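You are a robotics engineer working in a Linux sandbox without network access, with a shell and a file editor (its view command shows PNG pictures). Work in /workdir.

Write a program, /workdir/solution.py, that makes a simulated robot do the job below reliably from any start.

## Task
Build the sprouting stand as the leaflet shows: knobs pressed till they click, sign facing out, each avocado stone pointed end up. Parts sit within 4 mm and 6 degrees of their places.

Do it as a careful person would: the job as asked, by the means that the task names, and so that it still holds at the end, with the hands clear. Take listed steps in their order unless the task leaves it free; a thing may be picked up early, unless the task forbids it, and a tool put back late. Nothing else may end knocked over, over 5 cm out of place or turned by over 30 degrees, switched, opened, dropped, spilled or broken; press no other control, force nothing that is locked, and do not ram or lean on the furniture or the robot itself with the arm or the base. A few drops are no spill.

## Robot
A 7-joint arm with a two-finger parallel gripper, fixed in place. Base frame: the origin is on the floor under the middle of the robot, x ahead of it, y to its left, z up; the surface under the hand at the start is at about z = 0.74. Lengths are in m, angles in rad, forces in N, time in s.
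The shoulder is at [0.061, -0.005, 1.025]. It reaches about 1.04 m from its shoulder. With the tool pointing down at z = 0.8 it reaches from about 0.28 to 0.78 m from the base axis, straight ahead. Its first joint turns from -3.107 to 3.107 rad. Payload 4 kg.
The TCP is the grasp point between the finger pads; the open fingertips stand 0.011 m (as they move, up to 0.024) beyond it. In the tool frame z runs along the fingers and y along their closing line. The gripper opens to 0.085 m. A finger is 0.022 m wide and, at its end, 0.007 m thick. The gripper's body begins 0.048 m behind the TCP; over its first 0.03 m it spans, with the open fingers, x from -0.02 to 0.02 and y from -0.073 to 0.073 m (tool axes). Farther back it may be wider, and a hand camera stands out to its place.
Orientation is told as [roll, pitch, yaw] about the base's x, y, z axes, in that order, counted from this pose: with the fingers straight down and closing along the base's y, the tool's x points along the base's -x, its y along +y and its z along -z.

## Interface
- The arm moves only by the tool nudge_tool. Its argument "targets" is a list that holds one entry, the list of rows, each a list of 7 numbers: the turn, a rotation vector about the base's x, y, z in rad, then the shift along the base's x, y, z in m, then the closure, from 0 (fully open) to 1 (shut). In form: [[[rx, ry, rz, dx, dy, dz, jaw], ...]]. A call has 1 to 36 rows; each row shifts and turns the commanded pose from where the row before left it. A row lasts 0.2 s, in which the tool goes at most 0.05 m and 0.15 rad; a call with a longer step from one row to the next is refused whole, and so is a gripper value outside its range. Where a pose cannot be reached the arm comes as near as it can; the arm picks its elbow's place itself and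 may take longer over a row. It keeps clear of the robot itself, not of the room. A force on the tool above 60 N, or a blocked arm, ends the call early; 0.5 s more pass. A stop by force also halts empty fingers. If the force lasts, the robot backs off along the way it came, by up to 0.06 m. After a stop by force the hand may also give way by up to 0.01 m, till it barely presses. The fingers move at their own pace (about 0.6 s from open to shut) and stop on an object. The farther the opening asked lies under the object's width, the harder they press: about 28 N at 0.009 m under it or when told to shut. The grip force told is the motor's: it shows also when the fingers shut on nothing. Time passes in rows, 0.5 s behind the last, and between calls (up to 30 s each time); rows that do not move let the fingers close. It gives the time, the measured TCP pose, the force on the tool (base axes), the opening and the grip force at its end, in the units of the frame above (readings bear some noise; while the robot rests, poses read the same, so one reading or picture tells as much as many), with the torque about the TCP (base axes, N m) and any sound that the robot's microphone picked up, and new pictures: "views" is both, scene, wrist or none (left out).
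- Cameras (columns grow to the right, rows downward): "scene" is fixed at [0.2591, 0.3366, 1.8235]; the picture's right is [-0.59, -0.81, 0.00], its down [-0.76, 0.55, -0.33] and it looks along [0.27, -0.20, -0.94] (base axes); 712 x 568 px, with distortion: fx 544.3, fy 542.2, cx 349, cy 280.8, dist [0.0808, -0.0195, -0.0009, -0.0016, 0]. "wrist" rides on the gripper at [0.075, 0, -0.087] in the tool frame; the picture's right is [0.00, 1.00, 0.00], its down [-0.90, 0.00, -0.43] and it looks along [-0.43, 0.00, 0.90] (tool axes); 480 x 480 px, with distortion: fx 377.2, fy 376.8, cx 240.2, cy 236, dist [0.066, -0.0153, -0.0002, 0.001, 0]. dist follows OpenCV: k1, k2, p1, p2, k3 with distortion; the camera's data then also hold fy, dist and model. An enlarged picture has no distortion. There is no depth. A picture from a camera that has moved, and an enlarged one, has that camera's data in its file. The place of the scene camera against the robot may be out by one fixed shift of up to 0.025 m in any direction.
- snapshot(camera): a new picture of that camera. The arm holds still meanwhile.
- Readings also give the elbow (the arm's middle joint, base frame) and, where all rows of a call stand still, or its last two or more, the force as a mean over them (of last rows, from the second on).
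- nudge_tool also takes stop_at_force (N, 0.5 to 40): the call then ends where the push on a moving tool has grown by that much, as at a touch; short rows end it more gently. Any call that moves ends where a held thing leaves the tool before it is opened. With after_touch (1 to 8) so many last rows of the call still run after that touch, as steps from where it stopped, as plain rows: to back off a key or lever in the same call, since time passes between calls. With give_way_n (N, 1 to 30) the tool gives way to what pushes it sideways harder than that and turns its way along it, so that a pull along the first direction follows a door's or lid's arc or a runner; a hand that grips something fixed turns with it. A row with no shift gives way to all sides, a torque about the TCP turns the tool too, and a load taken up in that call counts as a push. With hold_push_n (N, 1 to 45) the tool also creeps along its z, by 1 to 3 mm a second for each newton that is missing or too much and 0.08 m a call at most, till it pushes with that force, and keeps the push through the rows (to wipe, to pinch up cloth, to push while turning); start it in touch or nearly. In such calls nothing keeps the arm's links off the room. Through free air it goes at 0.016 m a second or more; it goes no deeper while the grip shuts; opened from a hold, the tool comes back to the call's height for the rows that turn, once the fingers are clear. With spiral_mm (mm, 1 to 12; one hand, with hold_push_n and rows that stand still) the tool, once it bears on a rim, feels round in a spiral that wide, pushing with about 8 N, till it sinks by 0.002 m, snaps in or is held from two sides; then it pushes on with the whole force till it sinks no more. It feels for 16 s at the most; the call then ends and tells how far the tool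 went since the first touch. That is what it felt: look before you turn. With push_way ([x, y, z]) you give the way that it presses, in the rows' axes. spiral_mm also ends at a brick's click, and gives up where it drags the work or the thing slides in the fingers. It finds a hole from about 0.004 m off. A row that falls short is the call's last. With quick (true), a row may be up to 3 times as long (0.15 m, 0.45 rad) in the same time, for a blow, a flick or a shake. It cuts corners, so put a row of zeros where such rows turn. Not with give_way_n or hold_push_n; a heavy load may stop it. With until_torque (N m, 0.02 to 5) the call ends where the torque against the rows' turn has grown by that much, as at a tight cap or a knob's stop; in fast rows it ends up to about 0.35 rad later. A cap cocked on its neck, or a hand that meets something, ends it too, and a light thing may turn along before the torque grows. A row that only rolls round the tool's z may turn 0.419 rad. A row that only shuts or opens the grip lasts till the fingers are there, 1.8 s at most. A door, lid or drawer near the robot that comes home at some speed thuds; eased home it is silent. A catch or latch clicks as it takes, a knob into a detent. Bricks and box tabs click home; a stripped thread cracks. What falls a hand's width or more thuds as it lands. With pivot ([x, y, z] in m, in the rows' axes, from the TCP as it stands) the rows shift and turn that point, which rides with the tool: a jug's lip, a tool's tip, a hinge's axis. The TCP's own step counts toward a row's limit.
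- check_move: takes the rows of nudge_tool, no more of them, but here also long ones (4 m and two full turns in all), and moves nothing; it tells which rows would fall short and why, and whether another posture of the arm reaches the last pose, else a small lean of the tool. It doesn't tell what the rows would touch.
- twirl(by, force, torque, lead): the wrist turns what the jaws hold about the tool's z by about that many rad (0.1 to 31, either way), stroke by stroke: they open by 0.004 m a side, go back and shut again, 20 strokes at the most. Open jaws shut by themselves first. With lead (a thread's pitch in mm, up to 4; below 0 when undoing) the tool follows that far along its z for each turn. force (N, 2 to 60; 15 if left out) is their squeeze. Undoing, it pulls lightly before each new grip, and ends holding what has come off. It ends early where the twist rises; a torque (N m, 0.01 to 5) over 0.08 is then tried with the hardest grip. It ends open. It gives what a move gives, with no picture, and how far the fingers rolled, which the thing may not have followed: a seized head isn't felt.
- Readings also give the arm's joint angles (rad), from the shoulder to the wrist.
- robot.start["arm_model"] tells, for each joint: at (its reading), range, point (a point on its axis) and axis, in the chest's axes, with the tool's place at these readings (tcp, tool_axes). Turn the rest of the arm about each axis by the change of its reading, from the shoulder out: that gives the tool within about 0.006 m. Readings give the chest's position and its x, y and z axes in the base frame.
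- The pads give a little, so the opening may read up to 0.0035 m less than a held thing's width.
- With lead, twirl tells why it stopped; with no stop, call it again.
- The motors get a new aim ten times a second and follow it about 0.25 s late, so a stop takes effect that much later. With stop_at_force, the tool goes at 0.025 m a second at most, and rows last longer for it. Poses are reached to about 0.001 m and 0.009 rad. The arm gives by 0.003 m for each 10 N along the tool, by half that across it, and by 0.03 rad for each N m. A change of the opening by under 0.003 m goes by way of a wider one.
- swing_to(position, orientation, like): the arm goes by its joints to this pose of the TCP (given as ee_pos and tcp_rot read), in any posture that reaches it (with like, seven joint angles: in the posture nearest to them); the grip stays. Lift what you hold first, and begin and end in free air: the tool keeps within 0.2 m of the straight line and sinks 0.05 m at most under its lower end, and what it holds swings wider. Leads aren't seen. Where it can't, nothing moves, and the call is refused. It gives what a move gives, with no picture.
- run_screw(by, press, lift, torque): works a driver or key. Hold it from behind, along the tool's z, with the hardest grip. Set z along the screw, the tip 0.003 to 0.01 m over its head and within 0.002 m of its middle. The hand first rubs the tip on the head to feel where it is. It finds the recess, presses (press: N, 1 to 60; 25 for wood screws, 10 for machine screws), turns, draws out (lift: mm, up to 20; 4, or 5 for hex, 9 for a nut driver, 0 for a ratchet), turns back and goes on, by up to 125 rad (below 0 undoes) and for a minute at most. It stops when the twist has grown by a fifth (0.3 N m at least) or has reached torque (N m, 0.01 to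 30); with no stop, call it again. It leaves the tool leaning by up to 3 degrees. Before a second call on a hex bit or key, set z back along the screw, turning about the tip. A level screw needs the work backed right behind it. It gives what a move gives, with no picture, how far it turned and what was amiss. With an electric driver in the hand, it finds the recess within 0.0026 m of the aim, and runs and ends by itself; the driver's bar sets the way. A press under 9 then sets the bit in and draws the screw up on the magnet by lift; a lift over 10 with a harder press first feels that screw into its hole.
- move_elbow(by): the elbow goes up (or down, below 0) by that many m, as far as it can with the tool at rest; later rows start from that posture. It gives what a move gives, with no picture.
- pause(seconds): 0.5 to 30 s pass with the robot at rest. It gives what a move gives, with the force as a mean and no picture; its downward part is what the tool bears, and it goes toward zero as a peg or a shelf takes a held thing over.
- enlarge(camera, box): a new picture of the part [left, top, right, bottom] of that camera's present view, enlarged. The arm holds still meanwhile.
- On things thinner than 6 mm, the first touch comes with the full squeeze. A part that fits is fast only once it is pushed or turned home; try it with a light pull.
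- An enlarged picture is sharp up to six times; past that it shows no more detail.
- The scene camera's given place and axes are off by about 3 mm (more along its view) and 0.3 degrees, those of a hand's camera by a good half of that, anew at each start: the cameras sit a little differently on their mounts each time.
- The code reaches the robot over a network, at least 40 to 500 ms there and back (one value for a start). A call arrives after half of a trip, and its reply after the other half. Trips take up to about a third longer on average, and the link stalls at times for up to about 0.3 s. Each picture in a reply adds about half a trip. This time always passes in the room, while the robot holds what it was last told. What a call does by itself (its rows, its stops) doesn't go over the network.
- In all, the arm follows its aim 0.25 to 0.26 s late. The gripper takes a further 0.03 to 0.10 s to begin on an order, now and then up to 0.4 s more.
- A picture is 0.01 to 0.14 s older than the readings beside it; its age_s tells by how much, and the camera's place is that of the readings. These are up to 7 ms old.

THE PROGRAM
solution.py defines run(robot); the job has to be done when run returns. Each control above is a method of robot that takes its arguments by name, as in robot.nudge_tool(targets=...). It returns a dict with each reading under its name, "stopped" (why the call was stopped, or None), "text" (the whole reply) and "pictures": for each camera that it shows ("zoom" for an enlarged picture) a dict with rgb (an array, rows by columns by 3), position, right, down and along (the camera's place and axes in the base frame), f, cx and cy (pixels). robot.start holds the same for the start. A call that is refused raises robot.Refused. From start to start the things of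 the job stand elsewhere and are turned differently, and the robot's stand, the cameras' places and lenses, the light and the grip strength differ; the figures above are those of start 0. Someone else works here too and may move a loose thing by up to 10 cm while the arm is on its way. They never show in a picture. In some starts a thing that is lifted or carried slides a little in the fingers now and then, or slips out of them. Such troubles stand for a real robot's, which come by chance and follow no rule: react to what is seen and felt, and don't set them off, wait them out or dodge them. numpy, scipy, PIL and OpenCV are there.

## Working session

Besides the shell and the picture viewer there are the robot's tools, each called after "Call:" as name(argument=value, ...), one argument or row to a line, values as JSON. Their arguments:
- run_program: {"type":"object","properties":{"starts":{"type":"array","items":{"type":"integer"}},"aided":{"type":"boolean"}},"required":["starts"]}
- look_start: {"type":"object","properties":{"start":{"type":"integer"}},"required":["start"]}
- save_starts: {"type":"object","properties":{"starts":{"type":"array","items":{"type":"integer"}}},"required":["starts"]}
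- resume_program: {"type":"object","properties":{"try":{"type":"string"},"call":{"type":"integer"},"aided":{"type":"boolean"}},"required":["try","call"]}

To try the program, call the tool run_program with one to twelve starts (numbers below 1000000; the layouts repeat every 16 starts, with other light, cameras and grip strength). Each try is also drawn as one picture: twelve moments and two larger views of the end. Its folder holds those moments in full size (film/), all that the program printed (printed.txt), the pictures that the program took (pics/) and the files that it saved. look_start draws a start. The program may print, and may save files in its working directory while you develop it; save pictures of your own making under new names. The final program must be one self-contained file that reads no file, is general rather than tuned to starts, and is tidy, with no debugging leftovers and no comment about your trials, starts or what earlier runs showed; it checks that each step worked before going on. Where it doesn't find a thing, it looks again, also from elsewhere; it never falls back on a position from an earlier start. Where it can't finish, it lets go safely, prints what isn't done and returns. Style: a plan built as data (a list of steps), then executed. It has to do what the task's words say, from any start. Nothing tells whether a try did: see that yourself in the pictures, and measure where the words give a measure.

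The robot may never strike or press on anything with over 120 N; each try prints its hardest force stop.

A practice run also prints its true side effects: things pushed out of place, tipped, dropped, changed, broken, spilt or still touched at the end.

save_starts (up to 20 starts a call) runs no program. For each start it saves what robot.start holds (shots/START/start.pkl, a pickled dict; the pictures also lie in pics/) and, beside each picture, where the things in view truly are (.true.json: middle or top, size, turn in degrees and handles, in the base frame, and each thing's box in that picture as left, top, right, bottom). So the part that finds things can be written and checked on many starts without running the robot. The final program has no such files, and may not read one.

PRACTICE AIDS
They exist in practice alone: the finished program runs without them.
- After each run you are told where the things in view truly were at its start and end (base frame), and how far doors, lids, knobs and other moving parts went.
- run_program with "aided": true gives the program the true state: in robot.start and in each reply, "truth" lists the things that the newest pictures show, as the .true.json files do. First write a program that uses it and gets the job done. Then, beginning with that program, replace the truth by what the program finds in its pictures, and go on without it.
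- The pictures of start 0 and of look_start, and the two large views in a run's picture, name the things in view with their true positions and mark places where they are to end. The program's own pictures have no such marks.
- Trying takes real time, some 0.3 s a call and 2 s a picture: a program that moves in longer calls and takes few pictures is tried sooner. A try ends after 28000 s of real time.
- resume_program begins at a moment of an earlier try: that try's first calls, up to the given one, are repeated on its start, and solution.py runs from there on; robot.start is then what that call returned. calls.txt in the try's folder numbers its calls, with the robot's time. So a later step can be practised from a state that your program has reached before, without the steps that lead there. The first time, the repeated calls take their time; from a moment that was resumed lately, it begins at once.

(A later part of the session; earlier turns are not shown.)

```bash
cd /workdir; cat src/g_world.py src/h_grasp.py src/i_pilot.py
```

```text
# ---------------------------------------------------------------- the room

CELL = 5 * MM
FIXTURE_HEIGHT = 14 * MM


def surface(blocks, spacing):
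    """Points on the faces of these boxes."""
    points = []
    for block in blocks:
        axes = [np.linspace(-1, 1, 2 + int(2 * half / spacing)) for half in block.half]
        grid = np.stack(np.meshgrid(*axes), axis=-1).reshape(-1, 3)
        points.append(block.middle + block.half * grid[np.abs(grid).max(axis=1) == 1])
    return np.vstack(points)


@lru_cache(None)
def hand_points(opening):
    fingers = finger_blocks(opening)
    return np.vstack([surface(fingers[:4], 6 * MM), surface(fingers[4:], 13 * MM), surface(HAND_BLOCKS, 20 * MM)])


def disc(radius):
    size = 2 * int(round(radius / CELL)) + 1
    return cv2.getStructuringElement(cv2.MORPH_ELLIPSE, (size, size))


def filled(canvas, corners, value):
    """The canvas with the convex hull of these (column, row) corners painted on it."""
    return cv2.fillConvexPoly(canvas, cv2.convexHull(np.int32(np.round(np.clip(corners, -1e4, 1e4)))), float(value))


class World:
    """The parts that are known, and a height map of all else that stands on the table."""

    def __init__(self):
        self.table, self.area, self.parts = 0.74, WORK_AREA, []
        self.grid = np.stack(np.meshgrid(*(np.arange(*ends, CELL) for ends in WORK_AREA.T), indexing="ij"), axis=-1)
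        self.clutter = np.zeros(self.grid.shape[:2], np.float32)
        self.bare = self.gaps = None

    def of(self, kind):
        return [part for part in self.parts if part.kind == kind]

    def but(self, *parts):
        return [part for part in self.parts if part not in parts]

    @property
    def base(self):
        return self.of("base")[0]

    @property
    def seated(self):
        return [part for part in self.parts if part.step]

    def cells(self, points):
        indices = np.clip((points[..., :2] - WORK_AREA[0]) / CELL + 0.5, 0, np.array(self.clutter.shape) - 1)
        return indices[..., 0].astype(int), indices[..., 1].astype(int)

    def at_height(self, height):
        return np.dstack([self.grid, np.full(self.clutter.shape, self.table + height)])

    def heights(self, parts):
        heights = np.zeros_like(self.clutter)
        for part in sorted(parts, key=lambda part: part.top):
            filled(heights, (part.hull[:, 1::-1] - WORK_AREA[0, ::-1]) / CELL, part.top - self.table)
        return heights

    def see_through(self, view, kinds):
        """The pixels that show the bare table, or a known part of these kinds."""
        mask = view.coloured("table").copy()
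        for part in self.parts:
            if part.kind in kinds and view.shows(part.middle):
                mask |= view.coloured(part.kind) & (filled(np.zeros(mask.shape), view.project(part.hull), 1) > 0)
        return cv2.erode(mask.astype(np.uint8), np.ones((5, 5))) > 0

    def map_clutter(self, views):
        """Carves away all room that the pictures look through; the rest is parts or clutter."""
        low, high = ([self.see_through(view, kinds) for view in views] for kinds in ((), ("base", "deck", "rack")))
        standing = self.grid[..., 0] > self.area[0, 0] + 0.015
        heights = np.zeros_like(self.clutter)
        for height in np.arange(CELL, 0.3, CELL):
            points, masks = self.at_height(height - CELL / 2)[standing], low if height < 0.03 else high
            standing[standing] = ~np.any([m[v.cells(v.project(points))] for m, v in zip(masks, views)], axis=0)
            heights[standing] = height
        self.bare = (heights == 0) & (self.grid[..., 0] > self.area[0, 0] + 0.015)
        tan = cv2.dilate(np.uint8(colour_share("rack", self.at_height(0.012)[:, :, None], views) > 0.45), disc(0.01))
        tan = ndimage.binary_closing(tan, disc(0.02)) & (cv2.dilate(heights, disc(0.02)) < 0.2)
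        heights[tan] = np.minimum(heights[tan], FIXTURE_HEIGHT)
        explained = cv2.dilate(self.heights(self.parts), disc(0.01)) > 0
        heights[explained] = 0
        labels, count = ndimage.label(heights > 0)
        apart = ndimage.distance_transform_edt(~explained) * CELL
        slivers = np.r_[False, ndimage.maximum(apart, labels, np.arange(1, count + 1)) < 0.012][labels]
        self.clutter = heights * ~slivers
        room = np.arange(CELL / 2, 0.36, CELL) > self.clutter[..., None]
        self.gaps = (ndimage.distance_transform_edt(room) - ndimage.distance_transform_edt(~room) + ~room - 0.5) * CELL

    def skyline(self, margin, *ignored):
        """The height that keeps this margin over all that stands on the table."""
        return self.table + margin + cv2.dilate(np.maximum(self.clutter, self.heights(self.but(*ignored))), disc(margin))

    def headroom(self, tool, points, skyline):
        """How far these points, which ride with the tool, stay over the skyline."""
        points = apply(tool, points)
        return (points[:, 2] - skyline[self.cells(points)]).min()

    def floor(self, part, *ignored):
        """The lowest height that fingertips may reach round the part."""
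        angles = np.arange(16) * np.pi / 8
        ring = (min(part.shape.size[:2].max(), 0.06) / 2 + 0.005) * np.c_[np.cos(angles), np.sin(angles), 0 * angles]
        levels = np.arange(self.table, part.top, MM / 2)
        points = (part.middle + ring)[:, None] * [1, 1, 0] + levels[:, None] * UP
        taken = np.any([other.distance(points) < 0 for other in self.but(part, *ignored)], axis=0)
        return max(self.table + 0.8 * MM, np.median((taken * levels).max(axis=1)) + 2 * MM)

    def crowding(self, points, way_out, ignored):
        """The cost of having these points of the hand there and of getting them there; infinite if they hit."""
        voxels = (points - [*WORK_AREA[0], self.table + CELL / 2]) / CELL
        gap = ndimage.map_coordinates(self.gaps, voxels.T, order=1, mode="nearest").min()
        cost = 1.5 * max(0.0, 1 - gap / 0.018) ** 2
        for part in self.but(ignored):
            near = points[(np.linalg.norm(points[:, :2] - part.middle[:2], axis=1) < part.shape.radius + 0.012)
                          & (points[:, 2] < part.top + 0.012)]
            if len(near):
                aside = part.distance(near + np.array([0, 0.008, 0.02, 0.04])[:, None, None] * way_out).min()
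                cost += np.inf if aside < 0 else max(0.0, 1 - aside / 0.008) ** 2
        return cost

    def free_spots(self, near, ignored):
        """A few places on the table with room to set a part down."""
        room = ndimage.distance_transform_edt(self.bare & (self.heights(self.but(ignored)) == 0)) * CELL
        merit = (np.minimum(room, 0.09) - 0.06 * np.linalg.norm(self.grid - near[:2], axis=-1)
                 - 0.5 * np.maximum(np.abs(np.linalg.norm(self.grid, axis=-1) - 0.56) - 0.07, 0)
                 - (room < min(ignored.shape.radius + 0.01, 0.07)))
        spots = []
        for _ in range(3):
            spots.append(np.r_[self.grid[np.unravel_index(merit.argmax(), merit.shape)], self.table])
            merit[np.linalg.norm(self.grid - spots[-1][:2], axis=-1) < 0.1] -= 0.5
        return spots


# ---------------------------------------------------------------- choosing grasps

@dataclass(frozen=True)
class Grip:
    """Pads this far apart, between two heights at this x of the part (all in mm), closing along its y as turned
    about its z and rolled about its x (degrees)."""
    width: float
    heights: tuple
    turn: float = 0.0
    roll: float = 0.0
    x: float = 0.0
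    cost: float = 0.0

    @property
    def centre(self):
        return np.array([self.x, 0, np.mean(self.heights)]) * MM

    def axes(self, lean):
        return turn([self.roll * DEG, 0, 0]) @ tool_axes(self.turn * DEG, lean)

    def contacts(self):
        """For each pad, the line that it should cover, from the grip's centre."""
        lines = [[(0, side * self.width / 2, z - np.mean(self.heights)) for z in np.linspace(*self.heights, 7)]
                 for side in (-1, 1)]
        return np.array(lines) @ about_z(self.turn * DEG).T * MM

    def opening(self, spare):
        return min((self.width + spare) * MM, FULL_OPENING)


GRIPS = {
    "board": [Grip(55.8, (50, 68)), Grip(9.8, (50, 68), 90, cost=0.5)],
    "sign": [Grip(80, (40, 56), turn) for turn in (90, 270)] + [Grip(4, (40, 56), turn, cost=0.7) for turn in (0, 180)],
    "deck": [Grip(58, (2, 6), roll=roll, x=x, cost=(roll / 18) ** 2 + (x / 60) ** 2)
             for roll in (0, -8, 8, -16, 16) for x in (0, -36, 36, -72, 72)],
    "knob": [Grip(22, (8, 15))],
    "beaker": [Grip(44, (72, 88))],
    "collar": [Grip(54, (10, 20))],
    "stone": [Grip(38, (17, 22))],
}
SPARE_BEFORE, SPARE_AFTER, SQUEEZE = 16, 8, -12
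LEANS = np.array([0, *(side * angle for angle in (5, 10, 15, 20, *range(26, 100, 6)) for side in (-1, 1))]) * DEG
HAND_CORNERS = np.vstack([block.corners() for block in HAND_BLOCKS])
WORST_COST = 12.0


@dataclass
class Move:
    """A part, to be held with the tool at hold (in the part's frame) and taken from start to goal."""
    cost: float = WORST_COST
    part: Part = None
    grip: Grip = None
    hold: np.ndarray = None
    start: np.ndarray = None
    goal: np.ndarray = None


def alike(kind, place):
    """All places that look the same as this one."""
    count = 24 if SHAPES[kind].round else 1 if kind == "sign" else 2
    return [place @ pose(rotation=about_z(2 * np.pi * n / count)) for n in range(count)]


def way_out(tool):
    """Up, as nearly as the pads allow."""
    return unit(UP - tool[2, 1] * tool[:3, 1])


@lru_cache(None)
def best_hold(kind, grip, lean, *floors):
    """The hold that covers the grip best with the fingertips over the floors, and its cost.

    A floor is its normal in the tool's axes and how far the grip's centre is above it.
    """
    axes = grip.axes(lean)
    tips = np.mgrid[-16:17:2, 0:1, -10:24:0.5].reshape(3, -1).T * MM
    corners = tips[:, None] + np.array(list(product((-11, 11), (-grip.width / 2 - 7, grip.width / 2 + 7), [0]))) * MM
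    inward = tips[:, None, None] - grip.contacts() @ axes
    depth = np.minimum(inward[..., 2], PAD_HALF_WIDTH - np.abs(inward[..., 0]))
    cover = np.sqrt(np.clip(depth / (6 * MM), 0, 1)).mean(axis=2).min(axis=1)
    costs = 2 * (1 - cover) + 10 * np.abs(tips[:, 0]) + 3 * np.abs(tips[:, 2])
    costs[depth.max(axis=2).min(axis=1) < 0.5 * MM] = np.inf
    for floor in floors:
        costs[(corners @ floor[:3]).min(axis=1) + floor[3] < 0] = np.inf
    hold = pose(grip.centre + axes @ (tips[costs.argmin()] - UP * fingertip(grip.opening(-1))), axes)
    palm = apply(hold, surface(HAND_BLOCKS, 10 * MM))
    return (costs.min() + grip.cost if SHAPES[kind].distance(palm).min() > 4 * MM else np.inf), hold


class Planner:
    """Finds how to take a part to its seat: in one move, or by way of a rest on the table."""

    def __init__(self, arm, world):
        self.arm, self.world = arm, world
        self.failed_grasps = []

    def awkwardness(self, tool):
        lean, roll = np.arccos(np.clip(-tool[2, 2], -1, 1)), np.arcsin(min(abs(tool[2, 1]), 1))
        if lean > 70 * DEG or roll > 40 * DEG:
            return np.inf
        over_table = apply(tool, HAND_CORNERS)[:, 2].min() - self.world.table
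        return (np.inf if over_table < 0.005 else 1.2 * lean ** 2 + 0.4 * lean + 6 * roll ** 2
                + max(0.0, 1 - over_table / 0.025) ** 2 + self.arm.strain(tool) + self.arm.strain(raised(tool, 0.08)))

    def crowding(self, tool, opening, part):
        """The cost of what is near the hand at this pose, or seems to be because a grasp like it has failed."""
        marks = np.array([[0, -0.03, 0], [0, 0.03, 0], [0, 0, -0.04]])
        apart = [min(np.abs(apply(old, marks * [1, side, 1]) - apply(tool, marks)).max() for side in (-1, 1))
                 for old in self.failed_grasps]
        return (self.world.crowding(apply(tool, hand_points(opening)), way_out(tool), part)
                + 2 * np.exp(-(np.array(apart) / 0.015) ** 2).sum())

    def stations(self, kind, place, floor, grip, lean):
        """The places like this one at which the arm can take the grip, as (cost, place, floor for best_hold)."""
        axes = grip.axes(lean)
        rough, found = pose(grip.centre - axes[:, 2] * 0.008, axes), []
        for turned in alike(kind, place):
            tool = turned @ rough
            cost = self.awkwardness(tool)
            if cost < WORST_COST:
                height = apply(turned, grip.centre)[2] - floor
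                found.append((cost, turned, (*np.round(tool[2, :3], 3).tolist(), round(height, 4))))
        return found

    def carry(self, part, start, goal, bound=WORST_COST):
        """The cheapest single move of the part from start to goal."""
        kind, options, crowdings, best = part.kind, [], {}, Move(bound)
        floors = [self.world.floor(Part(kind, place), part) for place in (start, goal)]
        for grip, lean in product(GRIPS[kind], LEANS):
            picks = self.stations(kind, start, floors[0], grip, lean)
            puts = self.stations(kind, goal, floors[1], grip, lean) if picks else ()
            options += [(pick[0] + put[0], grip, lean, pick, put) for pick, put in product(picks, puts)]
        for cost, grip, lean, pick, put in sorted(options, key=lambda option: option[0]):
            if cost >= best.cost:
                break
            if any(cost + best_hold(kind, grip, lean, floor)[0] >= best.cost for floor in (put[2], pick[2])):
                continue
            extra, hold = best_hold(kind, grip, lean, pick[2], put[2])
            move = Move(cost + extra, part, grip, hold, pick[1], put[1])
            for place, spare in ((move.start, SPARE_BEFORE), (move.goal, SPARE_AFTER)):
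                key = id(place), move.hold.tobytes()
                if key not in crowdings and move.cost < best.cost:
                    crowdings[key] = self.crowding(place @ move.hold, move.grip.opening(spare), part)
                move.cost += crowdings.get(key, 0)
            best = min(best, move, key=lambda option: option.cost)
        return best

    def rests(self, part):
        """Places in which the part would stay put on the table."""
        shape = part.shape
        flat = {"sign": [turn([side * np.pi / 2, 0, 0]) for side in (-1, 1)], "deck": [np.eye(3)]}.get(
            part.kind, [np.eye(3), LYING.get(part.kind, [None])[-1]])
        for spot, rotation in product(self.world.free_spots(part.middle, part), flat):
            count = 1 if shape.round and rotation[2, 2] == 1 else 4 if rotation[2, 2] == 1 else 6
            for yaw in np.arange(count) * (np.pi if rotation[2, 2] == 1 else 2 * np.pi) / count:
                place = pose(spot - about_z(yaw) @ rotation @ shape.middle, about_z(yaw) @ rotation)
                yield raised(place, self.world.table - apply(place, shape.hull)[:, 2].min())

    def to_seat(self, parts, seat):
        """The first move toward having one of the parts in the seat, and whether it ends there."""
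        best = Move()
        for part in parts:
            best = min(best, self.carry(part, part.place, seat, best.cost), key=lambda move: move.cost)
        direct, total = best, best.cost
        for part in parts if direct.cost > 3 else ():
            for rest in sorted(self.rests(part), key=lambda place: -round(place[2, 2], 1)):
                first = self.carry(part, part.place, rest, total - 1)
                if first.part:
                    righted = angle_between(part.axis, UP) - angle_between(rest[:3, 2], UP) > 45 * DEG
                    second = self.carry(part, rest, seat, total - 1 - first.cost)
                    cost = first.cost + 1 + (second.cost if second.part else 5 if righted else np.inf)
                    if cost < total:
                        best, total = first, cost
        if best.part is None:
            raise Trouble("found no way to take hold of it")
        return best, best is direct


# ---------------------------------------------------------------- getting about

class Pilot:
    """Takes the hand and its load, a part whose place is in the tool's frame, over all that is on the table."""

    def __init__(self, arm, world):
        self.arm, self.world = arm, world
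        self.load = None

    def body(self):
        points = [hand_points(round(self.arm.opening, 3))[::3], HAND_CORNERS]
        if self.load:
            points += [self.load.hull, apply(self.load.place, self.load.shape.skin)]
        return np.vstack(points)

    def skyline(self):
        return self.world.skyline(0.02 if self.load else 0.035)

    def travel(self, goal):
        """Goes to the goal. A load is carried low."""
        arm, body, skyline = self.arm, self.body(), self.skyline()
        path = [arm.aim, *arm.sweep(arm.aim, goal)]
        levels = np.array([tool[2, 3] for tool in path])
        needs = levels - [self.world.headroom(tool, body, skyline) for tool in path]
        least = np.r_[levels[0], np.full(len(path) - 2, levels.min()), levels[-1]] if self.load else levels
        least = np.maximum(least, ndimage.maximum_filter1d(needs, 3))
        least = np.minimum(np.maximum.accumulate(least), np.maximum.accumulate(least[::-1])[::-1])
        order = np.arange(len(path))
        heights = (least - 0.035 * np.abs(order[:, None] - order)).max(axis=1)
        path = [arm.within_reach(raised(tool, rise)) for tool, rise in zip(path, heights - levels)]
        step = 0.035 if self.load else 0.048
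        if heights[0] > levels[0] + 0.005:
            arm.go(path[0], step=step)
        if path[-1][2, 3] > goal[2, 3] + 0.005:
            arm.go(*path[1:], step=step)
            arm.go(goal, step=0.025, rest=2)
        else:
            arm.go(*path[1:-1], goal, step=step, rest=2)
```

```bash
cd /workdir; cat src/j_eyes.py
```

```text
# ---------------------------------------------------------------- looking

KIT = {"base": 1, "deck": 1, "rack": 1, "sign": 1, "board": 2, "collar": 3, "stone": 3, "knob": 2, "beaker": 3}
SURE = {"base": 0.38, "deck": 0.38, "rack": 0.4, "sign": 0.3, "board": 0.37, "collar": 0.3, "stone": 0.33,
        "knob": 0.38, "beaker": 0.27}
ROUNDS = [  # rings of (camera's distance from the robot, twist of the hand, bearings)
    [(0.36, 0, (-30, -5, 20, 45, 70)), (0.67, 0, (66, 50, 34, 18, 2, -14))],
    [(0.62, 50, (-22, -4, 14, 32, 50)), (0.48, -50, (78, 56, 34, 12, -10))],
]
SURVEY_HEIGHT = 0.45
RACK_SLOTS = [("sign", -50.1, -90), ("board", 1.7, 0), ("board", 51.7, 0)]


def turned_over(place):
    """The four ways in which the sign can fill this place."""
    middle = SHAPES["sign"].middle
    flips = [np.diag(signs) for signs in ((1.0, 1, 1), (-1.0, -1, 1), (1.0, -1, -1), (-1.0, 1, -1))]
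    return [place @ pose(middle - flip @ middle, flip) for flip in flips]


def lettering(sign, views, others):
    """How much chalk the pictures show where this sign has its word: 1 plenty, -1 none, 0 not in sight."""
    band = apply(sign.place, np.mgrid[-30:31:1.0, -2.1:-2, 40:48:1.0].reshape(3, -1).T * MM)
    board = apply(sign.place, np.mgrid[-36:37:4.0, -2.1:-2, 20:56:4.0].reshape(3, -1).T * MM)
    total = weight = 0.0
    for view in views:
        facing = unit(sign.middle - view.eye[:3, 3]) @ sign.place[:3, 1]
        seen = [points[unhidden(points, view, others)] for points in (band, board)]
        if facing > 0.25 and min(len(seen[0]) / len(band), len(seen[1]) / len(board)) > 0.3:
            chalk, ground = (view.logs[..., 2][view.cells(view.project(points))] for points in seen)
            total += facing * np.clip((chalk.mean() - np.percentile(ground, 20) - 0.25) / 0.15, -1, 1)
            weight += facing
    return total / (weight + 0.1)


class Eyes:
    """Keeps the world up to date with what the wrist camera shows."""

    def __init__(self, robot, arm, world, pilot):
        self.robot, self.arm, self.world, self.pilot = robot, arm, world, pilot
        self.camera = Camera()
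        self.mirages = []

    def snap(self):
        return View(self.camera, self.robot.snapshot(camera="wrist")["pictures"]["wrist"], self.arm.tool, self.arm.opening)

    def tool_for(self, eye, axes):
        return pose(eye - axes @ self.camera.mount[:3, 3], axes)

    def look_over_table(self, rings):
        poses = [self.tool_for([self.arm.shoulder[0], 0, self.world.table + SURVEY_HEIGHT]
                               + about_z(bearing * DEG) @ [radius, 0, 0], tool_axes((180 + bearing + twist) * DEG, 34 * DEG))
                 for radius, twist, bearings in rings for bearing in bearings]
        self.arm.jaw, views = 0.0, []
        if self.world.gaps is None:
            self.arm.swing(poses[0])
        for tool in poses:
            if views or self.world.gaps is None:
                self.arm.go(*self.arm.sweep(self.arm.aim, tool), step=0.048, rest=2)
            else:
                self.pilot.travel(tool)
            views.append(self.snap())
        return views

    def look_around(self, part, count, slants=(30, 45), distance=0.27):
        """Pictures of the part from well-spread directions."""
        def likeness(a, b):
            return 2.5 * (a[2] @ b[2]) ** 2 + a[2] @ b[2] + 3 * np.exp(-(angle_between(a[1][:3, 2], b[1][:3, 2]) / 0.5) ** 2)

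        options, body, skyline = [], self.pilot.body(), self.pilot.skyline()
        for yaw, slant, side in product(range(0, 360, 15), slants, (-1, 1)):
            axes = tool_axes(yaw * DEG, (17 + side * slant) * DEG)
            sight = axes @ self.camera.mount[:3, :3] @ unit([0, -0.15, 1])
            for away in (distance, distance + 0.07):
                tool = self.tool_for(part.middle - away * sight, axes)
                if np.isfinite(self.arm.strain(tool)) and self.world.headroom(tool, body, skyline) > 0:
                    seen = in_sight(apply(part.place, part.shape.inside), tool @ self.camera.mount, self.world.but(part))
                    facing = sight @ part.place[:3, 1] if part.kind == "sign" else 0
                    cost = self.arm.strain(tool) + 8 * away - 3 * seen.mean() - 2 * facing
                    options.append((cost, tool, unit(sight[:2])))
                    break
        views, taken = [], []
        for _ in range(count if options else 0):
            taken.append(min(options, key=lambda option: option[0] + sum(likeness(option, old) for old in taken)
                             + 0.02 * len(self.arm.sweep(self.arm.aim, option[1]))))
            self.pilot.travel(taken[-1][1])
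            views.append(self.snap())
        return views

    def get_bearings(self):
        """Finds the base, and calibrates the camera on it; returns the pictures."""
        world, views = self.world, []
        for rings in ROUNDS:
            views += self.look_over_table(rings)
            self.camera.balance(views)
            world.area = table_area(views, world.table)
            world.map_clutter(views)
            found = search("base", views, world, [])
            if found and found[0][0] > 0.6 * SURE["base"]:
                base = found[0][1]
                views += self.look_around(base, 5, (10, 30), 0.2)
                world.parts = [calibrate(self.camera, base, views)]
                world.table = world.base.place[2, 3]
                return views
        raise Trouble("did not find the base")

    def survey(self, views=None, hints=()):
        """Checks the known parts, finds the others and maps the clutter. Hints are parts that may be there."""
        world, first = self.world, views is not None
        views = views or self.look_over_table(ROUNDS[0])
        if not first:
            self.review(views)
        for rings in (None, *ROUNDS[1:]):
            views = views + (self.look_over_table(rings) if rings else [])
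            world.map_clutter(views)
            for kind in KIT:
                self.find(kind, views, first, hints)
            if not any(self.missing(kind) for kind in KIT if kind != "rack"):
                break
        world.map_clutter(views)

    def review(self, views):
        """Forgets the parts that are no longer where they were."""
        world = self.world
        self.relocate(world.base, views)
        for part in world.but(world.base):
            others = world.but(part)
            if part.step:
                there = part.shape.clear or colour_match(part, views, others) > 0.3
            else:
                part.place = fit(part, views, ON_TABLE, others).place
                there = support(part, views, others, unseen=1) > 0.75 * SURE[part.kind]
            if not there:
                world.parts.remove(part)

    def in_rack(self):
        """The parts that the rack's slots may hold."""
        return [Part(kind, rack.place @ pose(np.array([x, 0, 5]) * MM, about_z(yaw * DEG)))
                for rack in self.world.of("rack") for kind, x, yaw in RACK_SLOTS]

    def missing(self, kind):
        return KIT[kind] - len(self.world.of(kind))

    def find(self, kind, views, as_laid_out, hints):
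        """Adds the missing parts of this kind; doubtful ones only after a closer look."""
        world = self.world
        for tiers in [(0,)] if kind == "rack" else [(0,), (1,), (2,)] if as_laid_out else [(0, 1), (2,)]:
            if not self.missing(kind):
                return
            found = [result for tier in tiers for result in search(kind, views, world, world.parts, tier)]
            for hint in (*hints, *self.in_rack()):
                if hint.kind == kind and 0 in tiers:
                    hint = fit(hint, views, ON_TABLE, world.parts)
                    found.append((support(hint, views, world.parts) + 0.05, hint))
            plain, examined = as_laid_out and tiers == (0,), 0
            for share, part in sorted(found, key=lambda result: -result[0]):
                if not self.missing(kind) or share < 0.5 * SURE[kind] or examined > KIT[kind] + 1:
                    break
                if any(overlap(part, other) for other in world.parts + self.mirages):
                    continue
                if kind == "rack" or plain and kind not in ("sign", "deck") and share > SURE[kind]:
                    world.parts.append(part)
                else:
                    self.examine(part, plain)
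                    examined += 1

    def examine(self, guess, plain):
        """Looks closely at a guess, and adds the part that is there, if there is one."""
        world, kind = self.world, guess.kind
        views = self.look_around(guess, 2 if plain else 3)
        fitted = fit(guess, views, ON_TABLE if plain and kind != "deck" else LOOSE, world.parts)
        found = [(belief(fitted, views, world.parts), fitted)]
        for tier in range(0 if plain and found[0][0] > SURE[kind] else 3):
            found += [(share - 0.02 * tier, part) for share, part in
                      search(kind, views, world, world.parts, tier, guess.middle[:2] + [[-0.035], [0.035]])]
        share, part = max(found, key=lambda result: result[0])
        if share < SURE[kind]:
            self.mirages.append(guess)
            return
        if kind == "sign":
            self.read_sign(part, views)
        world.parts.append(part)

    def read_sign(self, sign, views):
        """Turns the sign's frame to where the pictures show its lettering; returns how clearly they do."""
        others = self.world.but(sign)
        readings = [(lettering(Part("sign", place), views, others), place) for place in turned_over(sign.place)]
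        reading, sign.place = max(readings, key=lambda option: option[0] + 0.1 * option[1][2, 2])
        return reading

    def relocate(self, part, views, others=()):
        """Fits a loose part, or the base with all that is seated on it; returns whether the pictures bear it out."""
        world, kind = self.world, part.kind
        riders = world.seated if kind == "base" else []
        others = [*world.but(part, *riders), *others]
        motions = freedom((5, 5, 2), (2, 2, 4)) if kind == "deck" else UPRIGHT if kind == "stone" else ON_TABLE

        def weigh(guess):
            fitted = fit(guess, views, motions, others, (8, 5, 3, 2, 1.5), carried(riders, part, guess))
            return support(fitted, views, others + carried(riders, part, fitted)), fitted

        share, best = weigh(part)
        if share < SURE[kind]:
            for _, guess in search(kind, views, world, others, 0, part.middle[:2] + [[-0.13], [0.13]])[:2]:
                ways = [guess.place @ pose(rotation=about_z(yaw)) for yaw in (0, np.pi)]
                rival = weigh(Part(kind, max(ways, key=lambda place: place[:3, 0] @ part.place[:3, 0])))
                if rival[0] > max(share + 0.1, 0.9 * SURE[kind]):
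                    share, best = rival
        if share > 0.7 * SURE[kind]:
            for rider, moved in zip(riders, carried(riders, part, best)):
                rider.place = moved.place
            part.place = best.place
        return share > 0.7 * SURE[kind]

    def confirm(self, part):
        """Measures the part from where the hand is, or else from higher up; returns the picture."""
        for rise in (0, 0.08, 0.1):
            if rise:
                self.arm.go(self.arm.within_reach(raised(self.arm.aim, rise)), rest=2)
            view = self.snap()
            if self.relocate(part, [view], self.measure_load(view)):
                return view
        raise Trouble(f"the {part.kind} is not where it was")

    def measure_load(self, view):
        """Finds how the load lies between the pads; returns it, if there is one, as a part in the room."""
        load = self.pilot.load
        if load is None:
            return []
        closing = view.tool[:3, 1]
        axes = np.c_[np.cross(closing, way_out(view.tool)), closing, way_out(view.tool)]
        before = Part(load.kind, view.tool @ load.place)
        roll, twist = {"board": (0, 1.0), "sign": (0, 0.7), "deck": (1.5, 0.2)}.get(load.kind, (0, 0))
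        fits = [fit(before, [view], freedom((0.5, 0.3, 0.7), (roll, 0.2, twist), axes), (), (4, 3, 2))]
        fits += [fit(Part(load.kind, shifted(before.place, axes[:, 2] * slide * MM)), [view],
                     freedom((2, 0.3, 3), (roll, 0.3 if load.kind == "stone" else 1, twist), axes), (), (10, 6, 4, 2.5))
                 for slide in (0, -4, 4, -8)]
        held = max(fits, key=lambda part: support(part, [view]) + 0.08 * (part is fits[0]))
        load.place = inverse(view.tool) @ held.place
        return [held]
```

```bash
cd /workdir; cat src/k_build.py
```

```text
# ---------------------------------------------------------------- the job

@dataclass(frozen=True)
class Step:
    """A part of this kind goes to the seat (mm in the base's frame), entry mm deep into or onto another."""
    name: str
    kind: str
    seat: tuple
    entry: float
    onto: str


ENDS, HOLES = {"left": -120, "right": 120}, {"middle": 0, "left": -72, "right": 72}
PLAN = [
    *(Step(f"{side} end board", "board", (x, 8, 12), 18, "base") for side, x in ENDS.items()),
    Step("sign", "sign", (0, -41.4, 12), 18, "base"),
    Step("deck", "deck", (0, 8, 82), 20, "board"),
    *(Step(f"{side} knob", "knob", (x, 8, 90), 12, "board") for side, x in ENDS.items()),
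    *(Step(f"{side} beaker", "beaker", (x, 8, 30), 60, "deck") for side, x in HOLES.items()),
    *(Step(f"{side} collar", "collar", (x, 8, 114), 8, "beaker") for side, x in HOLES.items()),
    *(Step(f"{side} stone", "stone", (x, 8, 118), 14, "collar") for side, x in HOLES.items()),
]
MOST_OFF, MOST_TILT = 4 * MM, 6 * DEG
MOST_ATTEMPTS = 9
FEELERS = [(0, 0), (0, 0), (1.5, 0), (-1.5, 0), (0, 1.5), (0, -1.5)]


class Builder:
    def __init__(self, robot):
        self.robot = robot
        self.arm, self.world = Arm(robot), World()
        self.pilot, self.planner = Pilot(self.arm, self.world), Planner(self.arm, self.world)
        self.eyes = Eyes(robot, self.arm, self.world, self.pilot)
        self.attempts = dict.fromkeys([*PLAN, None], 0)
        self.move = None

    def seat(self, step):
        return self.world.base.place @ pose(np.array(step.seat) * MM)

    def sits(self, part, step):
        """Whether the part is in this step's seat: well within the tolerances or, after several attempts, within them."""
        share = 0.78 if self.attempts[step] < 4 else 1
        seat = Part(step.kind, self.seat(step))
        twist = min(length(turn_of(place[:3, :3].T @ part.place[:3, :3])) for place in alike(step.kind, seat.place))
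        return (length(part.middle - seat.middle) < share * MOST_OFF
                and (angle_between(part.axis, UP) if part.shape.round else twist) < share * MOST_TILT)

    def open_steps(self):
        return [step for step in PLAN if not any(part.step is step for part in self.world.parts)]

    def execute(self):
        """Works on the first open step till none is left and a last look agrees."""
        self.eyes.survey(self.eyes.get_bearings())
        in_doubt = False
        while True:
            step = next(iter(self.open_steps()), None)
            self.attempts[step] += 1
            if self.attempts[step] > MOST_ATTEMPTS:
                raise Trouble("too many attempts")
            try:
                if in_doubt:
                    self.free_hand()
                    self.eyes.survey(hints=[Part(open_step.kind, self.seat(open_step)) for open_step in self.open_steps()])
                    in_doubt = False
                elif step:
                    self.work_on(step)
                elif self.look_over_stand():
                    return
            except (Trouble, self.robot.Refused) as trouble:
                print(f"{step.name if step else 'last look'}: {trouble}")
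                in_doubt = True

    def work_on(self, step):
        seat = Part(step.kind, self.seat(step))
        loose = [part for part in self.world.of(step.kind) if not part.step]
        loose = [part for part in loose if overlap(part, seat)] or loose
        if self.eyes.missing(step.kind):
            raise Trouble(f"a {step.kind} is nowhere to be seen")
        part, clicks = loose[0], self.arm.clicks
        if not self.sits(part, step):
            self.move, direct = self.planner.to_seat(loose, seat.place)
            part = self.move.part
            if not self.pick_up(self.move):
                return
            clicks = self.arm.clicks
            if not direct:
                return self.set_down(self.move.goal)
            self.insert(step, inverse(self.world.base.place) @ self.move.goal)
        if step.kind == "knob" and self.arm.clicks == clicks:
            self.press(part)
        self.inspect(part, step)

    def hover(self, tool, part):
        """The pose over this grasp of the part from which the camera has it in view and the fingers are clear of it."""
        tips = apply(tool, [0, 0, fingertip(self.arm.opening)])[2] - PAD_HALF_WIDTH * abs(tool[2, 0])
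        return self.arm.within_reach(shifted(tool, way_out(tool) * max(part.top + 0.025 - tips, 0.05)))

    def pick_up(self, move):
        """Grasps the part and lifts it; False if it turns out to have moved, so that the move needs planning anew."""
        arm, part = self.arm, move.part
        planned, spin = Part(part.kind, part.place), inverse(part.place) @ move.start
        arm.jaw = 1 - move.grip.opening(SPARE_BEFORE) / FULL_OPENING
        self.pilot.travel(self.hover(move.start @ move.hold, part))
        over = arm.aim
        self.eyes.confirm(part)
        if np.abs(part.hull - planned.hull).max() > 8 * MM or arm.aim is not over:
            return False
        move.start = part.place @ spin
        grasp = move.start @ move.hold
        over = self.hover(grasp, part)
        near = shifted(over, -0.018 * way_out(grasp))
        arm.go(near, step=0.02, rest=1)
        arm.trim(near, 0.7 * MM)
        self.world.parts.remove(part)
        if not self.close_on(grasp, move.grip):
            self.planner.failed_grasps.append(grasp)
            arm.set_opening(move.grip.opening(SPARE_BEFORE))
            arm.go(over, step=0.02)
            raise Trouble(f"the fingers did not get hold of the {part.kind}")
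        arm.holding = max(arm.opening - 7 * MM, arm.opening / 2)
        self.pilot.load = Part(part.kind, shifted(inverse(move.hold), apply(inverse(arm.tool), grasp[:3, 3]) * [1, 0, 1]))
        arm.go(raised(grasp, 0.025), step=0.012)
        return True

    def close_on(self, grasp, grip):
        """Feels its way down to the grasp and squeezes; returns whether the fingers hold something of the grip's width."""
        arm = self.arm
        if not arm.move(grasp, step=0.005, stop_at_force=5):
            arm.trim(grasp, 0.8 * MM)
        elif length(arm.tool[:3, 3] - grasp[:3, 3]) > 3 * MM:
            return False
        else:
            arm.go(shifted(arm.tool, 0.7 * MM * way_out(grasp)))
        arm.set_opening(grip.opening(SQUEEZE))
        return max(grip.width - 5, 1.5) < arm.opening / MM < grip.width + 3

    def aim_at(self, step, goal, view):
        """The goal, shifted to suit how the parts that are to hold this one sit in their own play."""
        shifts, held = [], Part(step.kind, view.tool @ self.pilot.load.place)
        for part in self.world.of(step.onto):
            if part.step and length((part.middle - goal[:3, 3])[:2]) < max(part.shape.size[0], held.shape.size[0]) / 2:
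                part.place = fit(part, [view], freedom((1, 1, 0), (0, 0, 0.3)), [*self.world.but(part), held],
                                 (3, 2, 1.5)).place
                shifts.append((part.place - self.seat(part.step))[:3, 3] * [1, 1, 0])
        return shifted(goal, np.mean(shifts, axis=0)) if shifts else goal

    def insert(self, step, goal_on_base):
        """Takes the load to its seat, lowers it till it bears there, and lets go."""
        arm, load, entry = self.arm, self.pilot.load, step.entry * MM
        self.pilot.travel(raised(self.world.base.place @ goal_on_base @ inverse(load.place), entry + 0.02))
        for feeler in FEELERS:
            view = self.eyes.confirm(self.world.base)
            put = self.aim_at(step, self.world.base.place @ goal_on_base, view) @ inverse(load.place)
            put = shifted(put, about_z(heading(put)) @ [*feeler, 0] * MM)
            over, ready, clicks = raised(put, entry + 0.02), raised(put, entry + 0.004), arm.clicks
            if length((over - arm.aim)[:3, 3]) > 0.02:
                self.pilot.travel(over)
                continue
            arm.go(ready, step=0.005, rest=1, stop_at_force=6)
            arm.trim(ready)
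            for push in (3,) if step.kind == "stone" else (6, 12, 20) if step.kind == "knob" else (6, 12):
                arm.move(raised(put, -0.006), step=0.0005 * min(push, 6), stop_at_force=push)
                short = arm.tool[2, 3] - put[2, 3]
                if arm.clicks > clicks if step.kind == "knob" else short < 2.5 * MM:
                    break
                if short > entry - 1.5 * MM and push > 6:
                    break
            if short < 0.55 * entry:
                return self.let_go(raised(arm.tool @ load.place, -short))
            arm.go(over, step=0.015, rest=2)
        raise Trouble("it does not go in")

    def set_down(self, goal):
        """Puts the load on the table, or back where it came from."""
        arm, load = self.arm, self.pilot.load
        self.pilot.travel(raised(goal @ inverse(load.place), 0.035))
        self.eyes.measure_load(self.eyes.snap())
        put = goal @ inverse(load.place)
        arm.go(raised(put, 0.025), step=0.012, rest=1)
        arm.trim(raised(put, 0.025))
        arm.move(raised(put, -0.006), step=0.0025, stop_at_force=3)
        self.let_go(raised(arm.tool @ load.place, put[2, 3] - arm.tool[2, 3]))

    def let_go(self, place):
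        arm, move = self.arm, self.move
        move.part.place = place
        self.world.parts.append(move.part)
        arm.holding = self.pilot.load = None
        arm.set_opening(move.grip.opening(SPARE_AFTER))
        arm.go(self.hover(arm.tool, move.part), step=0.02, rest=2)

    def press(self, knob):
        """Presses on the knob with the shut fingers till it clicks or goes no further."""
        arm, clicks = self.arm, self.arm.clicks
        tips = apply(knob.place, [0, 0, knob.shape.size[2]])
        tools = [pose(tips - fingertip(0) * axes[:, 2], axes) for axes in
                 (tool_axes(yaw * DEG, lean * DEG) for yaw in range(0, 360, 15) for lean in (-20, -10, 0, 10, 20))]
        tool = min(tools, key=lambda tool: self.planner.awkwardness(tool) + self.planner.crowding(tool, 0, knob))
        self.pilot.travel(raised(tool, 0.03))
        arm.set_opening(0)
        for push in (12, 25):
            arm.move(raised(tool, -0.015), step=0.003, stop_at_force=push)
            if arm.clicks > clicks:
                break
        arm.go(raised(tool, 0.05), step=0.02)
        arm.set_opening(0.05, rest=2)

    def inspect(self, part, step, views=None):
        """Measures a part that should be seated, and counts its step as done if it is."""
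        others, closely = self.world.but(part), part.kind in ("stone", "sign")
        views = views or (self.eyes.look_around(part, 2, (45, 55), 0.24) if closely else [self.eyes.snap()])
        motions = freedom((2, 2, 2), (8, 8, 0.1)) if part.kind == "stone" else freedom((2, 2, 1), (0.5, 0.5, 1))
        part.place = fit(part, views, motions, others).place
        if support(part, views, others) < 0.5 * SURE[part.kind]:
            self.world.parts.remove(part)
            raise Trouble(f"the {part.kind} is not in its seat")
        if part.kind == "sign":
            self.eyes.read_sign(part, views)
        part.step = step if self.sits(part, step) else None

    def look_over_stand(self):
        """A last look at what lies on top; returns whether all is in its place."""
        views = self.eyes.look_around(self.world.of("deck")[0], 3, (45, 55), 0.3)
        self.eyes.review(views)
        for stone in self.world.of("stone"):
            self.inspect(stone, stone.step, views)
        return not self.open_steps()

    def free_hand(self):
        """Puts back what the hand still holds, and rises clear of everything."""
        arm = self.arm
        if arm.holding:
            self.set_down(self.move.start)
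        self.pilot.load = None
        arm.aim = arm.tool.copy()
        arm.move(arm.within_reach(raised(arm.tool, np.clip(self.world.table + 0.25 - arm.tool[2, 3], 0.005, 0.15))), step=0.025)
        arm.set_opening(FULL_OPENING)


def run(robot):
    builder = Builder(robot)
    try:
        builder.execute()
    except (Trouble, robot.Refused) as trouble:
        print(f"Giving up: {trouble}")
    try:
        builder.free_hand()
    except (Trouble, robot.Refused) as trouble:
        print(f"Could not clear the hand: {trouble}")
    undone = [step.name for step in builder.open_steps()]
    print("Not done: " + ", ".join(undone) if undone else "The stand is built.")
```

```bash
cd /workdir; cat dev/mk.sh dev/trace.py dev/spy.py dev/lib.py dev/rep.py dev/sub.py dev/calls.py
```

```text
#!/bin/bash
cd /workdir
if [ "$1" = final ]; then cat src/*.py > solution.py; else cat src/*.py dev/trace.py "$@" dev/spy.py > solution.py; fi
python -m py_compile solution.py && wc -l solution.py

# ---- dev tracing
import time as _t, copy as _copy
NOTES=[]
np.set_printoptions(precision=1,suppress=True,linewidth=170)
def _short(x):
    if isinstance(x,Part): return f"{x.kind}({x.middle[0]*1e3:.1f},{x.middle[1]*1e3:.1f},{x.middle[2]*1e3:.1f} y{heading(x.place)/DEG:.1f} t{angle_between(x.axis,UP)/DEG:.1f})"
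    if isinstance(x,Step): return x.name
    if isinstance(x,Move): return f"Move({x.cost:.1f} {_short(x.part)} w{x.grip.width} lean{np.arctan2(x.hold[2,0],-x.hold[2,2])/DEG:.0f}{f'r{x.grip.roll}x{x.grip.x}' if x.grip.roll or x.grip.x else ''})" if x.part else 'None'
    if isinstance(x,View): return f"v{x.n}"
    if isinstance(x,(list,tuple)): return '['+' '.join(_short(y) for y in x[:3])+('..' if len(x)>3 else '')+']'
    if isinstance(x,np.ndarray): return str(x[:3,3]*1e3) if x.shape==(4,4) else '#'
    if isinstance(x,float): return f'{x:.2f}'
    return str(x)[:20]
def _wrap(owner,name,after=False,state=False):
    f=getattr(owner,name) if not isinstance(owner,dict) else owner[name]
    def g(*a,**k):
        args=a if isinstance(owner,dict) else a[1:]
        txt=' '.join(_short(x) for x in args); t0=_t.process_time()
        if state: NOTES.append((name,len(SPY.log)-1,_state(a[0]),txt))
        if not after: print(name,txt)
        r=f(*a,**k)
        if after: print(' ',name,txt,'->',_short(r),' '.join(_short(x) for x in args[:1] if isinstance(x,Part) and _short(x) not in txt),f'{_t.process_time()-t0:.1f}s')
        return r
    if isinstance(owner,dict): owner[name]=g
    else: setattr(owner,name,g)
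def _state(o):
    w=o.world; e=getattr(o,'eyes',o); ld=e.pilot.load
    return dict(parts=[(p.kind,p.place.copy(),PLAN.index(p.step) if p.step else None) for p in w.parts],mount=e.camera.mount.copy(),grey=e.camera.grey,table=w.table,area=w.area,load=ld and (ld.kind,ld.place.copy()))
_snap=Eyes.snap
def _snap2(s):
    v=_snap(s); v.n=len(SPY.log)-1; return v
Eyes.snap=_snap2
for _n in ('work_on','pick_up','insert','set_down','press','look_over_stand','free_hand'): _wrap(Builder,_n,state=True)
for _n in ('inspect','aim_at'): _wrap(Builder,_n,True,True)
for _n in ('survey','examine','review'): _wrap(Eyes,_n,state=True)
for _n in ('relocate','read_sign'): _wrap(Eyes,_n,True,True)
_ml=Eyes.measure_load
def _ml2(s,v):
    if s.pilot.load is None: return []
    NOTES.append(('measure_load',len(SPY.log)-1,_state(s),''))
    b=Part(s.pilot.load.kind,v.tool@s.pilot.load.place); _depth[0]+=1; r=_ml(s,v); _depth[0]-=1
    print('  load',_short(r[0]),'shift',v.tool[:3,:3].T@(r[0].middle-b.middle)*1e3,'turn',v.tool[:3,:3].T@turn_of(r[0].place@inverse(b.place))/DEG,'support %.2f'%_b(r[0],[v])); return r
Eyes.measure_load=_ml2
_b=support; _depth=[0]
def support(p,v,o=(),unseen=0.0):
    r=_b(p,v,o,unseen)
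    if not _depth[0]: print('   support',_short(p),_short(float(r)))
    return r
_s=search
def search(kind,views,table,others,tier=0,area=None):
    _depth[0]+=1; t0=_t.process_time()
    try: r=_s(kind,views,table,others,tier,area)
    finally: _depth[0]-=1
    print('   search',kind,tier,' '.join(f'{s:.2f}@{p.middle[0]*1e3:.0f},{p.middle[1]*1e3:.0f},{p.middle[2]*1e3:.0f}t{angle_between(p.axis,UP)/DEG:.0f}' for s,p in r[:5]),f'{_t.process_time()-t0:.1f}s'); return r


# ================================================================ development harness
import pickle as _pickle, sys as _sys, io as _io, time as _time, traceback as _tb
class _Spy:
    def __init__(s, robot, hide):
        s.r = robot; s.hide = hide; s.Refused = robot.Refused; s.log = []; s.out = []
        s.start = s.keep('start', {}, robot.start)
    def keep(s, name, kw, r):
        e = {k: v for k, v in r.items() if k not in ('pictures', 'text')}
        e['call'] = name; e['kw'] = kw; e['cpu'] = _time.process_time()
        e['pictures'] = {k: {a: b for a, b in v.items() if a != 'rgb'} for k, v in (r.get('pictures') or {}).items()}
        e['text'] = '\n'.join(l for l in r['text'].split('\n') if not l.startswith('truth'))
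        s.log.append(e); s.truth = r.get('truth')
        return {k: v for k, v in r.items() if not (s.hide and k == 'truth')}
    def __getattr__(s, name):
        def f(**kw):
            try: r = getattr(s.r, name)(**kw)
            except s.Refused as e:
                s.log.append(dict(call=name, kw=kw, refused=str(e), pictures={})); raise
            return s.keep(name, kw, r)
        return f
_inner = run
def run(robot):
    global print, SPY
    spy = SPY = _Spy(robot, globals().get('HIDE', True))
    import builtins
    def print(*a, **k):
        b = _io.StringIO(); builtins.print(*a, file=b, **k); spy.out.append((len(spy.log) - 1, b.getvalue()))
    try: _inner(spy)
    except Exception: print(_tb.format_exc())
    finally:
        _pickle.dump(dict(log=spy.log, out=spy.out, notes=globals().get('NOTES')), open('log.pkl', 'wb'))
        open('out.txt', 'w').write(''.join(f'[{n}] {t}' for n, t in spy.out))
        builtins.print(spy.out[-1][1][-200:] if spy.out else '')
import glob,pickle,sys,os,time
_src=''.join(open(f).read() for f in sorted(glob.glob('/workdir/src/*.py')))
open('/workdir/dev/_all.py','w').write(_src) if not os.path.exists('/workdir/dev/_all.py') or open('/workdir/dev/_all.py').read()!=_src else None
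sys.path.insert(0,'/workdir/dev')
from _all import *
import _all
from mont import mont
np.set_printoptions(precision=2,suppress=True,linewidth=170)
class Run:
    def __init__(s,pat):
        s.d=sorted(glob.glob('/workdir/runs/'+pat))[-1]; L=pickle.load(open(s.d+'/log.pkl','rb'))
        s.log,s.notes,s.out=L['log'],L['notes'],L['out']; s.camera=Camera(); s.cache={}
        s.files=dict(zip([n for n,e in enumerate(s.log) if n and e['pictures']],[f for f in sorted(glob.glob(s.d+'/pics/*.png'),key=lambda f:int(f.split('/')[-1].split('_')[0])) if '/000_' not in f]))
    def state(s,n):
        while 'ee_pos' not in s.log[n]: n-=1
        e=s.log[n]; return pose(e['ee_pos'],Rotation.from_euler('xyz',e['tcp_rot']).as_matrix()@FINGERS_DOWN),e['grip_width']
    def picture(s,n):
        k,p=list(s.log[n]['pictures'].items())[-1]
        return dict(p,rgb=cv2.imread(s.files[n])[...,::-1].copy())
    def view(s,n):
        if n not in s.cache: s.cache[n]=View(s.camera,s.picture(n),*s.state(n)); s.cache[n].n=n
        return s.cache[n]
    def tagged(s,tag): return [n for t,n in s.notes if t==tag]
    def truth(s,ns,kind):
        res=[]
        for n in np.atleast_1d(ns):
            for t in s.log[n].get('truth') or []:
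                if t['name'].endswith(kind) and all(length(np.array(t['centre'])-r['centre'])>.01 for r in res): res.append(t)
        return res
def tpose(t): return pose([*t['centre'][:2],t['centre'][2]-t['size'][2]/2],about_z(t['yaw']*DEG))
def draw(view,items,box=None,scale=3,mask=False,gain=1):
    """items: (kind,pose)"""
    im=np.clip(view.rgb[...,::-1]*gain,0,255).astype(np.uint8).copy()
    if mask: im[~view.free]=im[~view.free]//2+np.array([80,0,80],np.uint8)
    P=[]
    for k,T in items:
        sh=SHAPES[k] if isinstance(k,str) else k
        p,_=sh.edges(apply(inverse(T),view.eye[:3,3]),view.pixel_size(T[:3,3])*4); P.append(view.project(apply(T,p)))
    if box is None:
        u=P[0]; c=(u.min(0)+u.max(0))/2; h=max(np.ptp(u,axis=0).max()/2*1.25,25); box=(c[0]-h,c[1]-h,c[0]+h,c[1]+h); scale=scale*80/h
    M=np.array([[scale,0,-box[0]*scale],[0,scale,-box[1]*scale]],float)
    o=cv2.warpAffine(im,M,(int(round((box[2]-box[0])*scale)),int(round((box[3]-box[1])*scale))),flags=cv2.INTER_CUBIC)
    for u in P:
        for x,y in u@M[:,:2].T+M[:,2]:
            if abs(x)<1e4 and abs(y)<1e4: cv2.circle(o,(int(x*8),int(y*8)),8,(255,0,255),-1,cv2.LINE_AA,3)
    cv2.putText(o,str(getattr(view,'n','')),(3,14),0,.5,(0,255,255),1)
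    return o
RUNS=['010_start%d'%n for n in range(16,28)]
def calibrated(pat):
    r=Run(pat); ns=r.tagged('survey')+r.tagged('cal'); r.camera.balance([r.view(n) for n in r.tagged('survey')])
    r.base=calibrate(r.camera,Part('base',tpose(r.truth(ns,'base')[0])),[r.view(n) for n in ns]); return r
def true_world(r,clutter=True):
    ns=r.tagged('survey'); V=[r.view(n) for n in ns]; w=World(); w.table=r.base.place[2,3]; w.area=table_area(V,w.table)
    w.parts=[r.base]+[Part(k,tpose(t)) for k in SHAPES if k not in('base','rack') for t in r.truth([0]+ns,k)]
    b=min(w.of('board'),key=lambda p:p.middle[0]); T=b.place@pose([-.0017,0,-.005]); w.parts.append(Part('rack',T))
    d=w.of('deck')[0]; d.place=search('deck',V,w,[],0,np.array([d.middle[:2]-.02,d.middle[:2]+.02]))[0][1].place
    if clutter: w.map_clutter(V+[r.view(n) for n in r.tagged('cal')])
    return w
def show_map(w,s=2):
    c=cv2.applyColorMap((np.sqrt(w.clutter/.3).clip(0,1)*255).astype(np.uint8),cv2.COLORMAP_JET); c[w.clutter==0]=40; c[w.heights(w.parts)>0]=255
    return cv2.resize(c[::-1,::-1],None,fx=s,fy=s,interpolation=0)
class FakeRobot:
    def __init__(s,start): s.start=start
def restore(r,n,name=None):
    """Builder with the state of the last note at or before call n"""
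    note=[x for x in r.notes if x[1]<=n and (name is None or x[0]==name)][-1]; st=note[2]
    b=Builder(FakeRobot(r.log[0])); w=b.world; w.table,w.area=st['table'],st['area']
    w.parts=[Part(k,p.copy(),None if i is None else PLAN[i]) for k,p,i in st['parts']]
    r.camera.mount,r.camera.grey=st['mount'].copy(),st['grey']; b.eyes.camera=r.camera
    b.pilot.load=st['load'] and Part(st['load'][0],st['load'][1].copy())
    b.arm.tool,b.arm.opening=r.state(note[1]); b.arm.aim=b.arm.tool.copy()
    return b
def shots(r,a=0,b=1e9): return [n for n in r.files if a<=n<=b]
def nearest_truth(r,n,part):
    for m in range(n,max(n-3,-1),-1):
        c=[t for t in r.log[m].get('truth') or [] if t['name'].endswith(part.kind)]
        if c: return min(c,key=lambda t:length(part.middle-t['centre']))
# condensed report: python rep.py '014*' [-v]
from lib import *
import re
def report(d,verbose):
    r=Run(d.split('/')[-1]); L=r.log; lines=[]
    seq=[]; 
    for n,t in r.out:
        t=t.rstrip()
        if t.startswith('work_on'): seq.append([t[8:],n,''])
        elif not seq: 
            if t.startswith('examine') and not t.startswith('examine sign'): lines.append(f'[{n}] {t[:70]}')
        elif t.startswith('pick_up'): m=re.search(r'Move\(([\d.]+).* w([\d.]+) lean(\S+)\)',t); seq[-1][2]+=f' {m[1]}/{m[3]}'
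        elif t.startswith('  aim_at'): seq[-1][2]+='.'
        elif t.startswith('set_down'): seq[-1][2]+=' DOWN'
        elif t.startswith('press'): seq[-1][2]+=' PRESS'
        elif t.startswith('  load'):
            m=re.search(r'shift \[(.*?)\] turn \[(.*?)\] support (\S+)',t); sh=np.array(m[1].split(),float); tu=np.array(m[2].split(),float)
            if length(sh)>1.5 or length(tu)>1 or float(m[3])<.2: seq[-1][2]+=f' SLID{sh}{tu[1]}s{m[3]}'
        elif t.startswith('  inspect stone'): seq[-1][2]+=' t'+re.findall(r' t([\d.]+)\)',t)[-1]
        elif t.startswith('examine'): seq[-1][2]+=' EX'
        elif not t.startswith((' ','insert','free_hand','survey','review','look_over','The stand')): seq[-1][2]+=f' <<[{n}] {t[:110] if not t.startswith("Trace") else t[-400:]}>>'
    print('==',d[-14:].split('/')[-1],'t%.0f'%max(e.get('clock',0) for e in L),'cpu%.0f'%max(e.get('cpu',0) for e in L),*lines)
    names=[s[0] for s in seq]
    print('  '+' | '.join(f"{s[0].split()[0][0] if ' ' in s[0] else ''}{s[0].split()[-1][:3]}[{s[1]}]{s[2]}" for s in seq if verbose or names.count(s[0])>1 or re.search(r'[A-Z<]|\.\.',s[2])))
    last={}
    for e in L:
        for t in e.get('truth') or []: 
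            k=t['name'].split()[-1]; c=np.array(t['centre'])
            if k=='base': B=tpose(t)
            else: last[(k,round(c[0]*1e3),round(c[1]*1e3),len(last))]=t
    if last:
        o=''
        for st in PLAN:
            seat=Part(st.kind,B@pose(np.array(st.seat)*MM)); c=[t for (k,*_),t in last.items() if k==st.kind and length(seat.middle-t['centre'])<.015]
            if c:
                e=length(seat.middle-c[-1]['centre'])*1e3
                if e>2.5 or c[-1]['tilt']>1 : o+=f" {st.name}:{e:.1f}mm/{c[-1]['tilt']}deg"
            else: o+=f' {st.name[:12]}:MISSING'
        print('  truth:',o[:200])
if __name__=='__main__':
    for d in sorted(glob.glob('/workdir/runs/'+sys.argv[1])):
        if os.path.exists(d+'/log.pkl'): report(d,'-v' in sys.argv)
def sub(path, old, new, count=1):
    path='/workdir/'+path; s=open(path).read(); assert old in s,(path,old); open(path,'w').write(s.replace(old,new,count))
import sys,pickle,glob,numpy as np
np.set_printoptions(precision=1,suppress=True,linewidth=200)
def show(d,a,b,kind=None):
    L=pickle.load(open(glob.glob(d)[-1]+'/log.pkl','rb')); out={}
    for n,t in L['out']: out.setdefault(n,[]).append(t.strip()[:150])
    ee=None
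    for n,e in enumerate(L['log']):
        if 'ee_pos' in e: ee=np.array(e['ee_pos'])
        if a<=n<=b:
            kw={k:v for k,v in e['kw'].items() if k!='targets'}
            s=f"{n} {e['call'][:5]}"+(f"{len(e['kw']['targets'][0])}" if 'targets' in e['kw'] else '')+(' '+','.join(f'{k[:5]}={v}' for k,v in kw.items()) if e['call']=='nudge_tool' and kw else '')
            if 'ee_pos' in e: s+=f" t{e['clock']:.0f} {ee*1e3} F{np.array(e['wrist_force'])} w{e['grip_width']*1e3:.1f} {(e['stopped'] or '')[8:52]} {e.get('heard','')}"
            if 'refused' in e: s+=' REFUSED '+e['refused'][:100]
            if kind and e.get('truth'):
                c=[t for t in e['truth'] if t['name'].endswith(kind)]
                if c:
                    t=min(c,key=lambda t:np.linalg.norm(t['centre']-ee)); s+=f" | {(np.array(t['centre'])*1e3).round().astype(int)} y{t['yaw']:.0f} t{t['tilt']}"
            print(s)
            if not kind:
                for t in out.get(n,[]): print('     >',t)
if __name__=='__main__': show('runs/'+sys.argv[1],int(sys.argv[2]),int(sys.argv[3]),sys.argv[4] if len(sys.argv)>4 else None)
```

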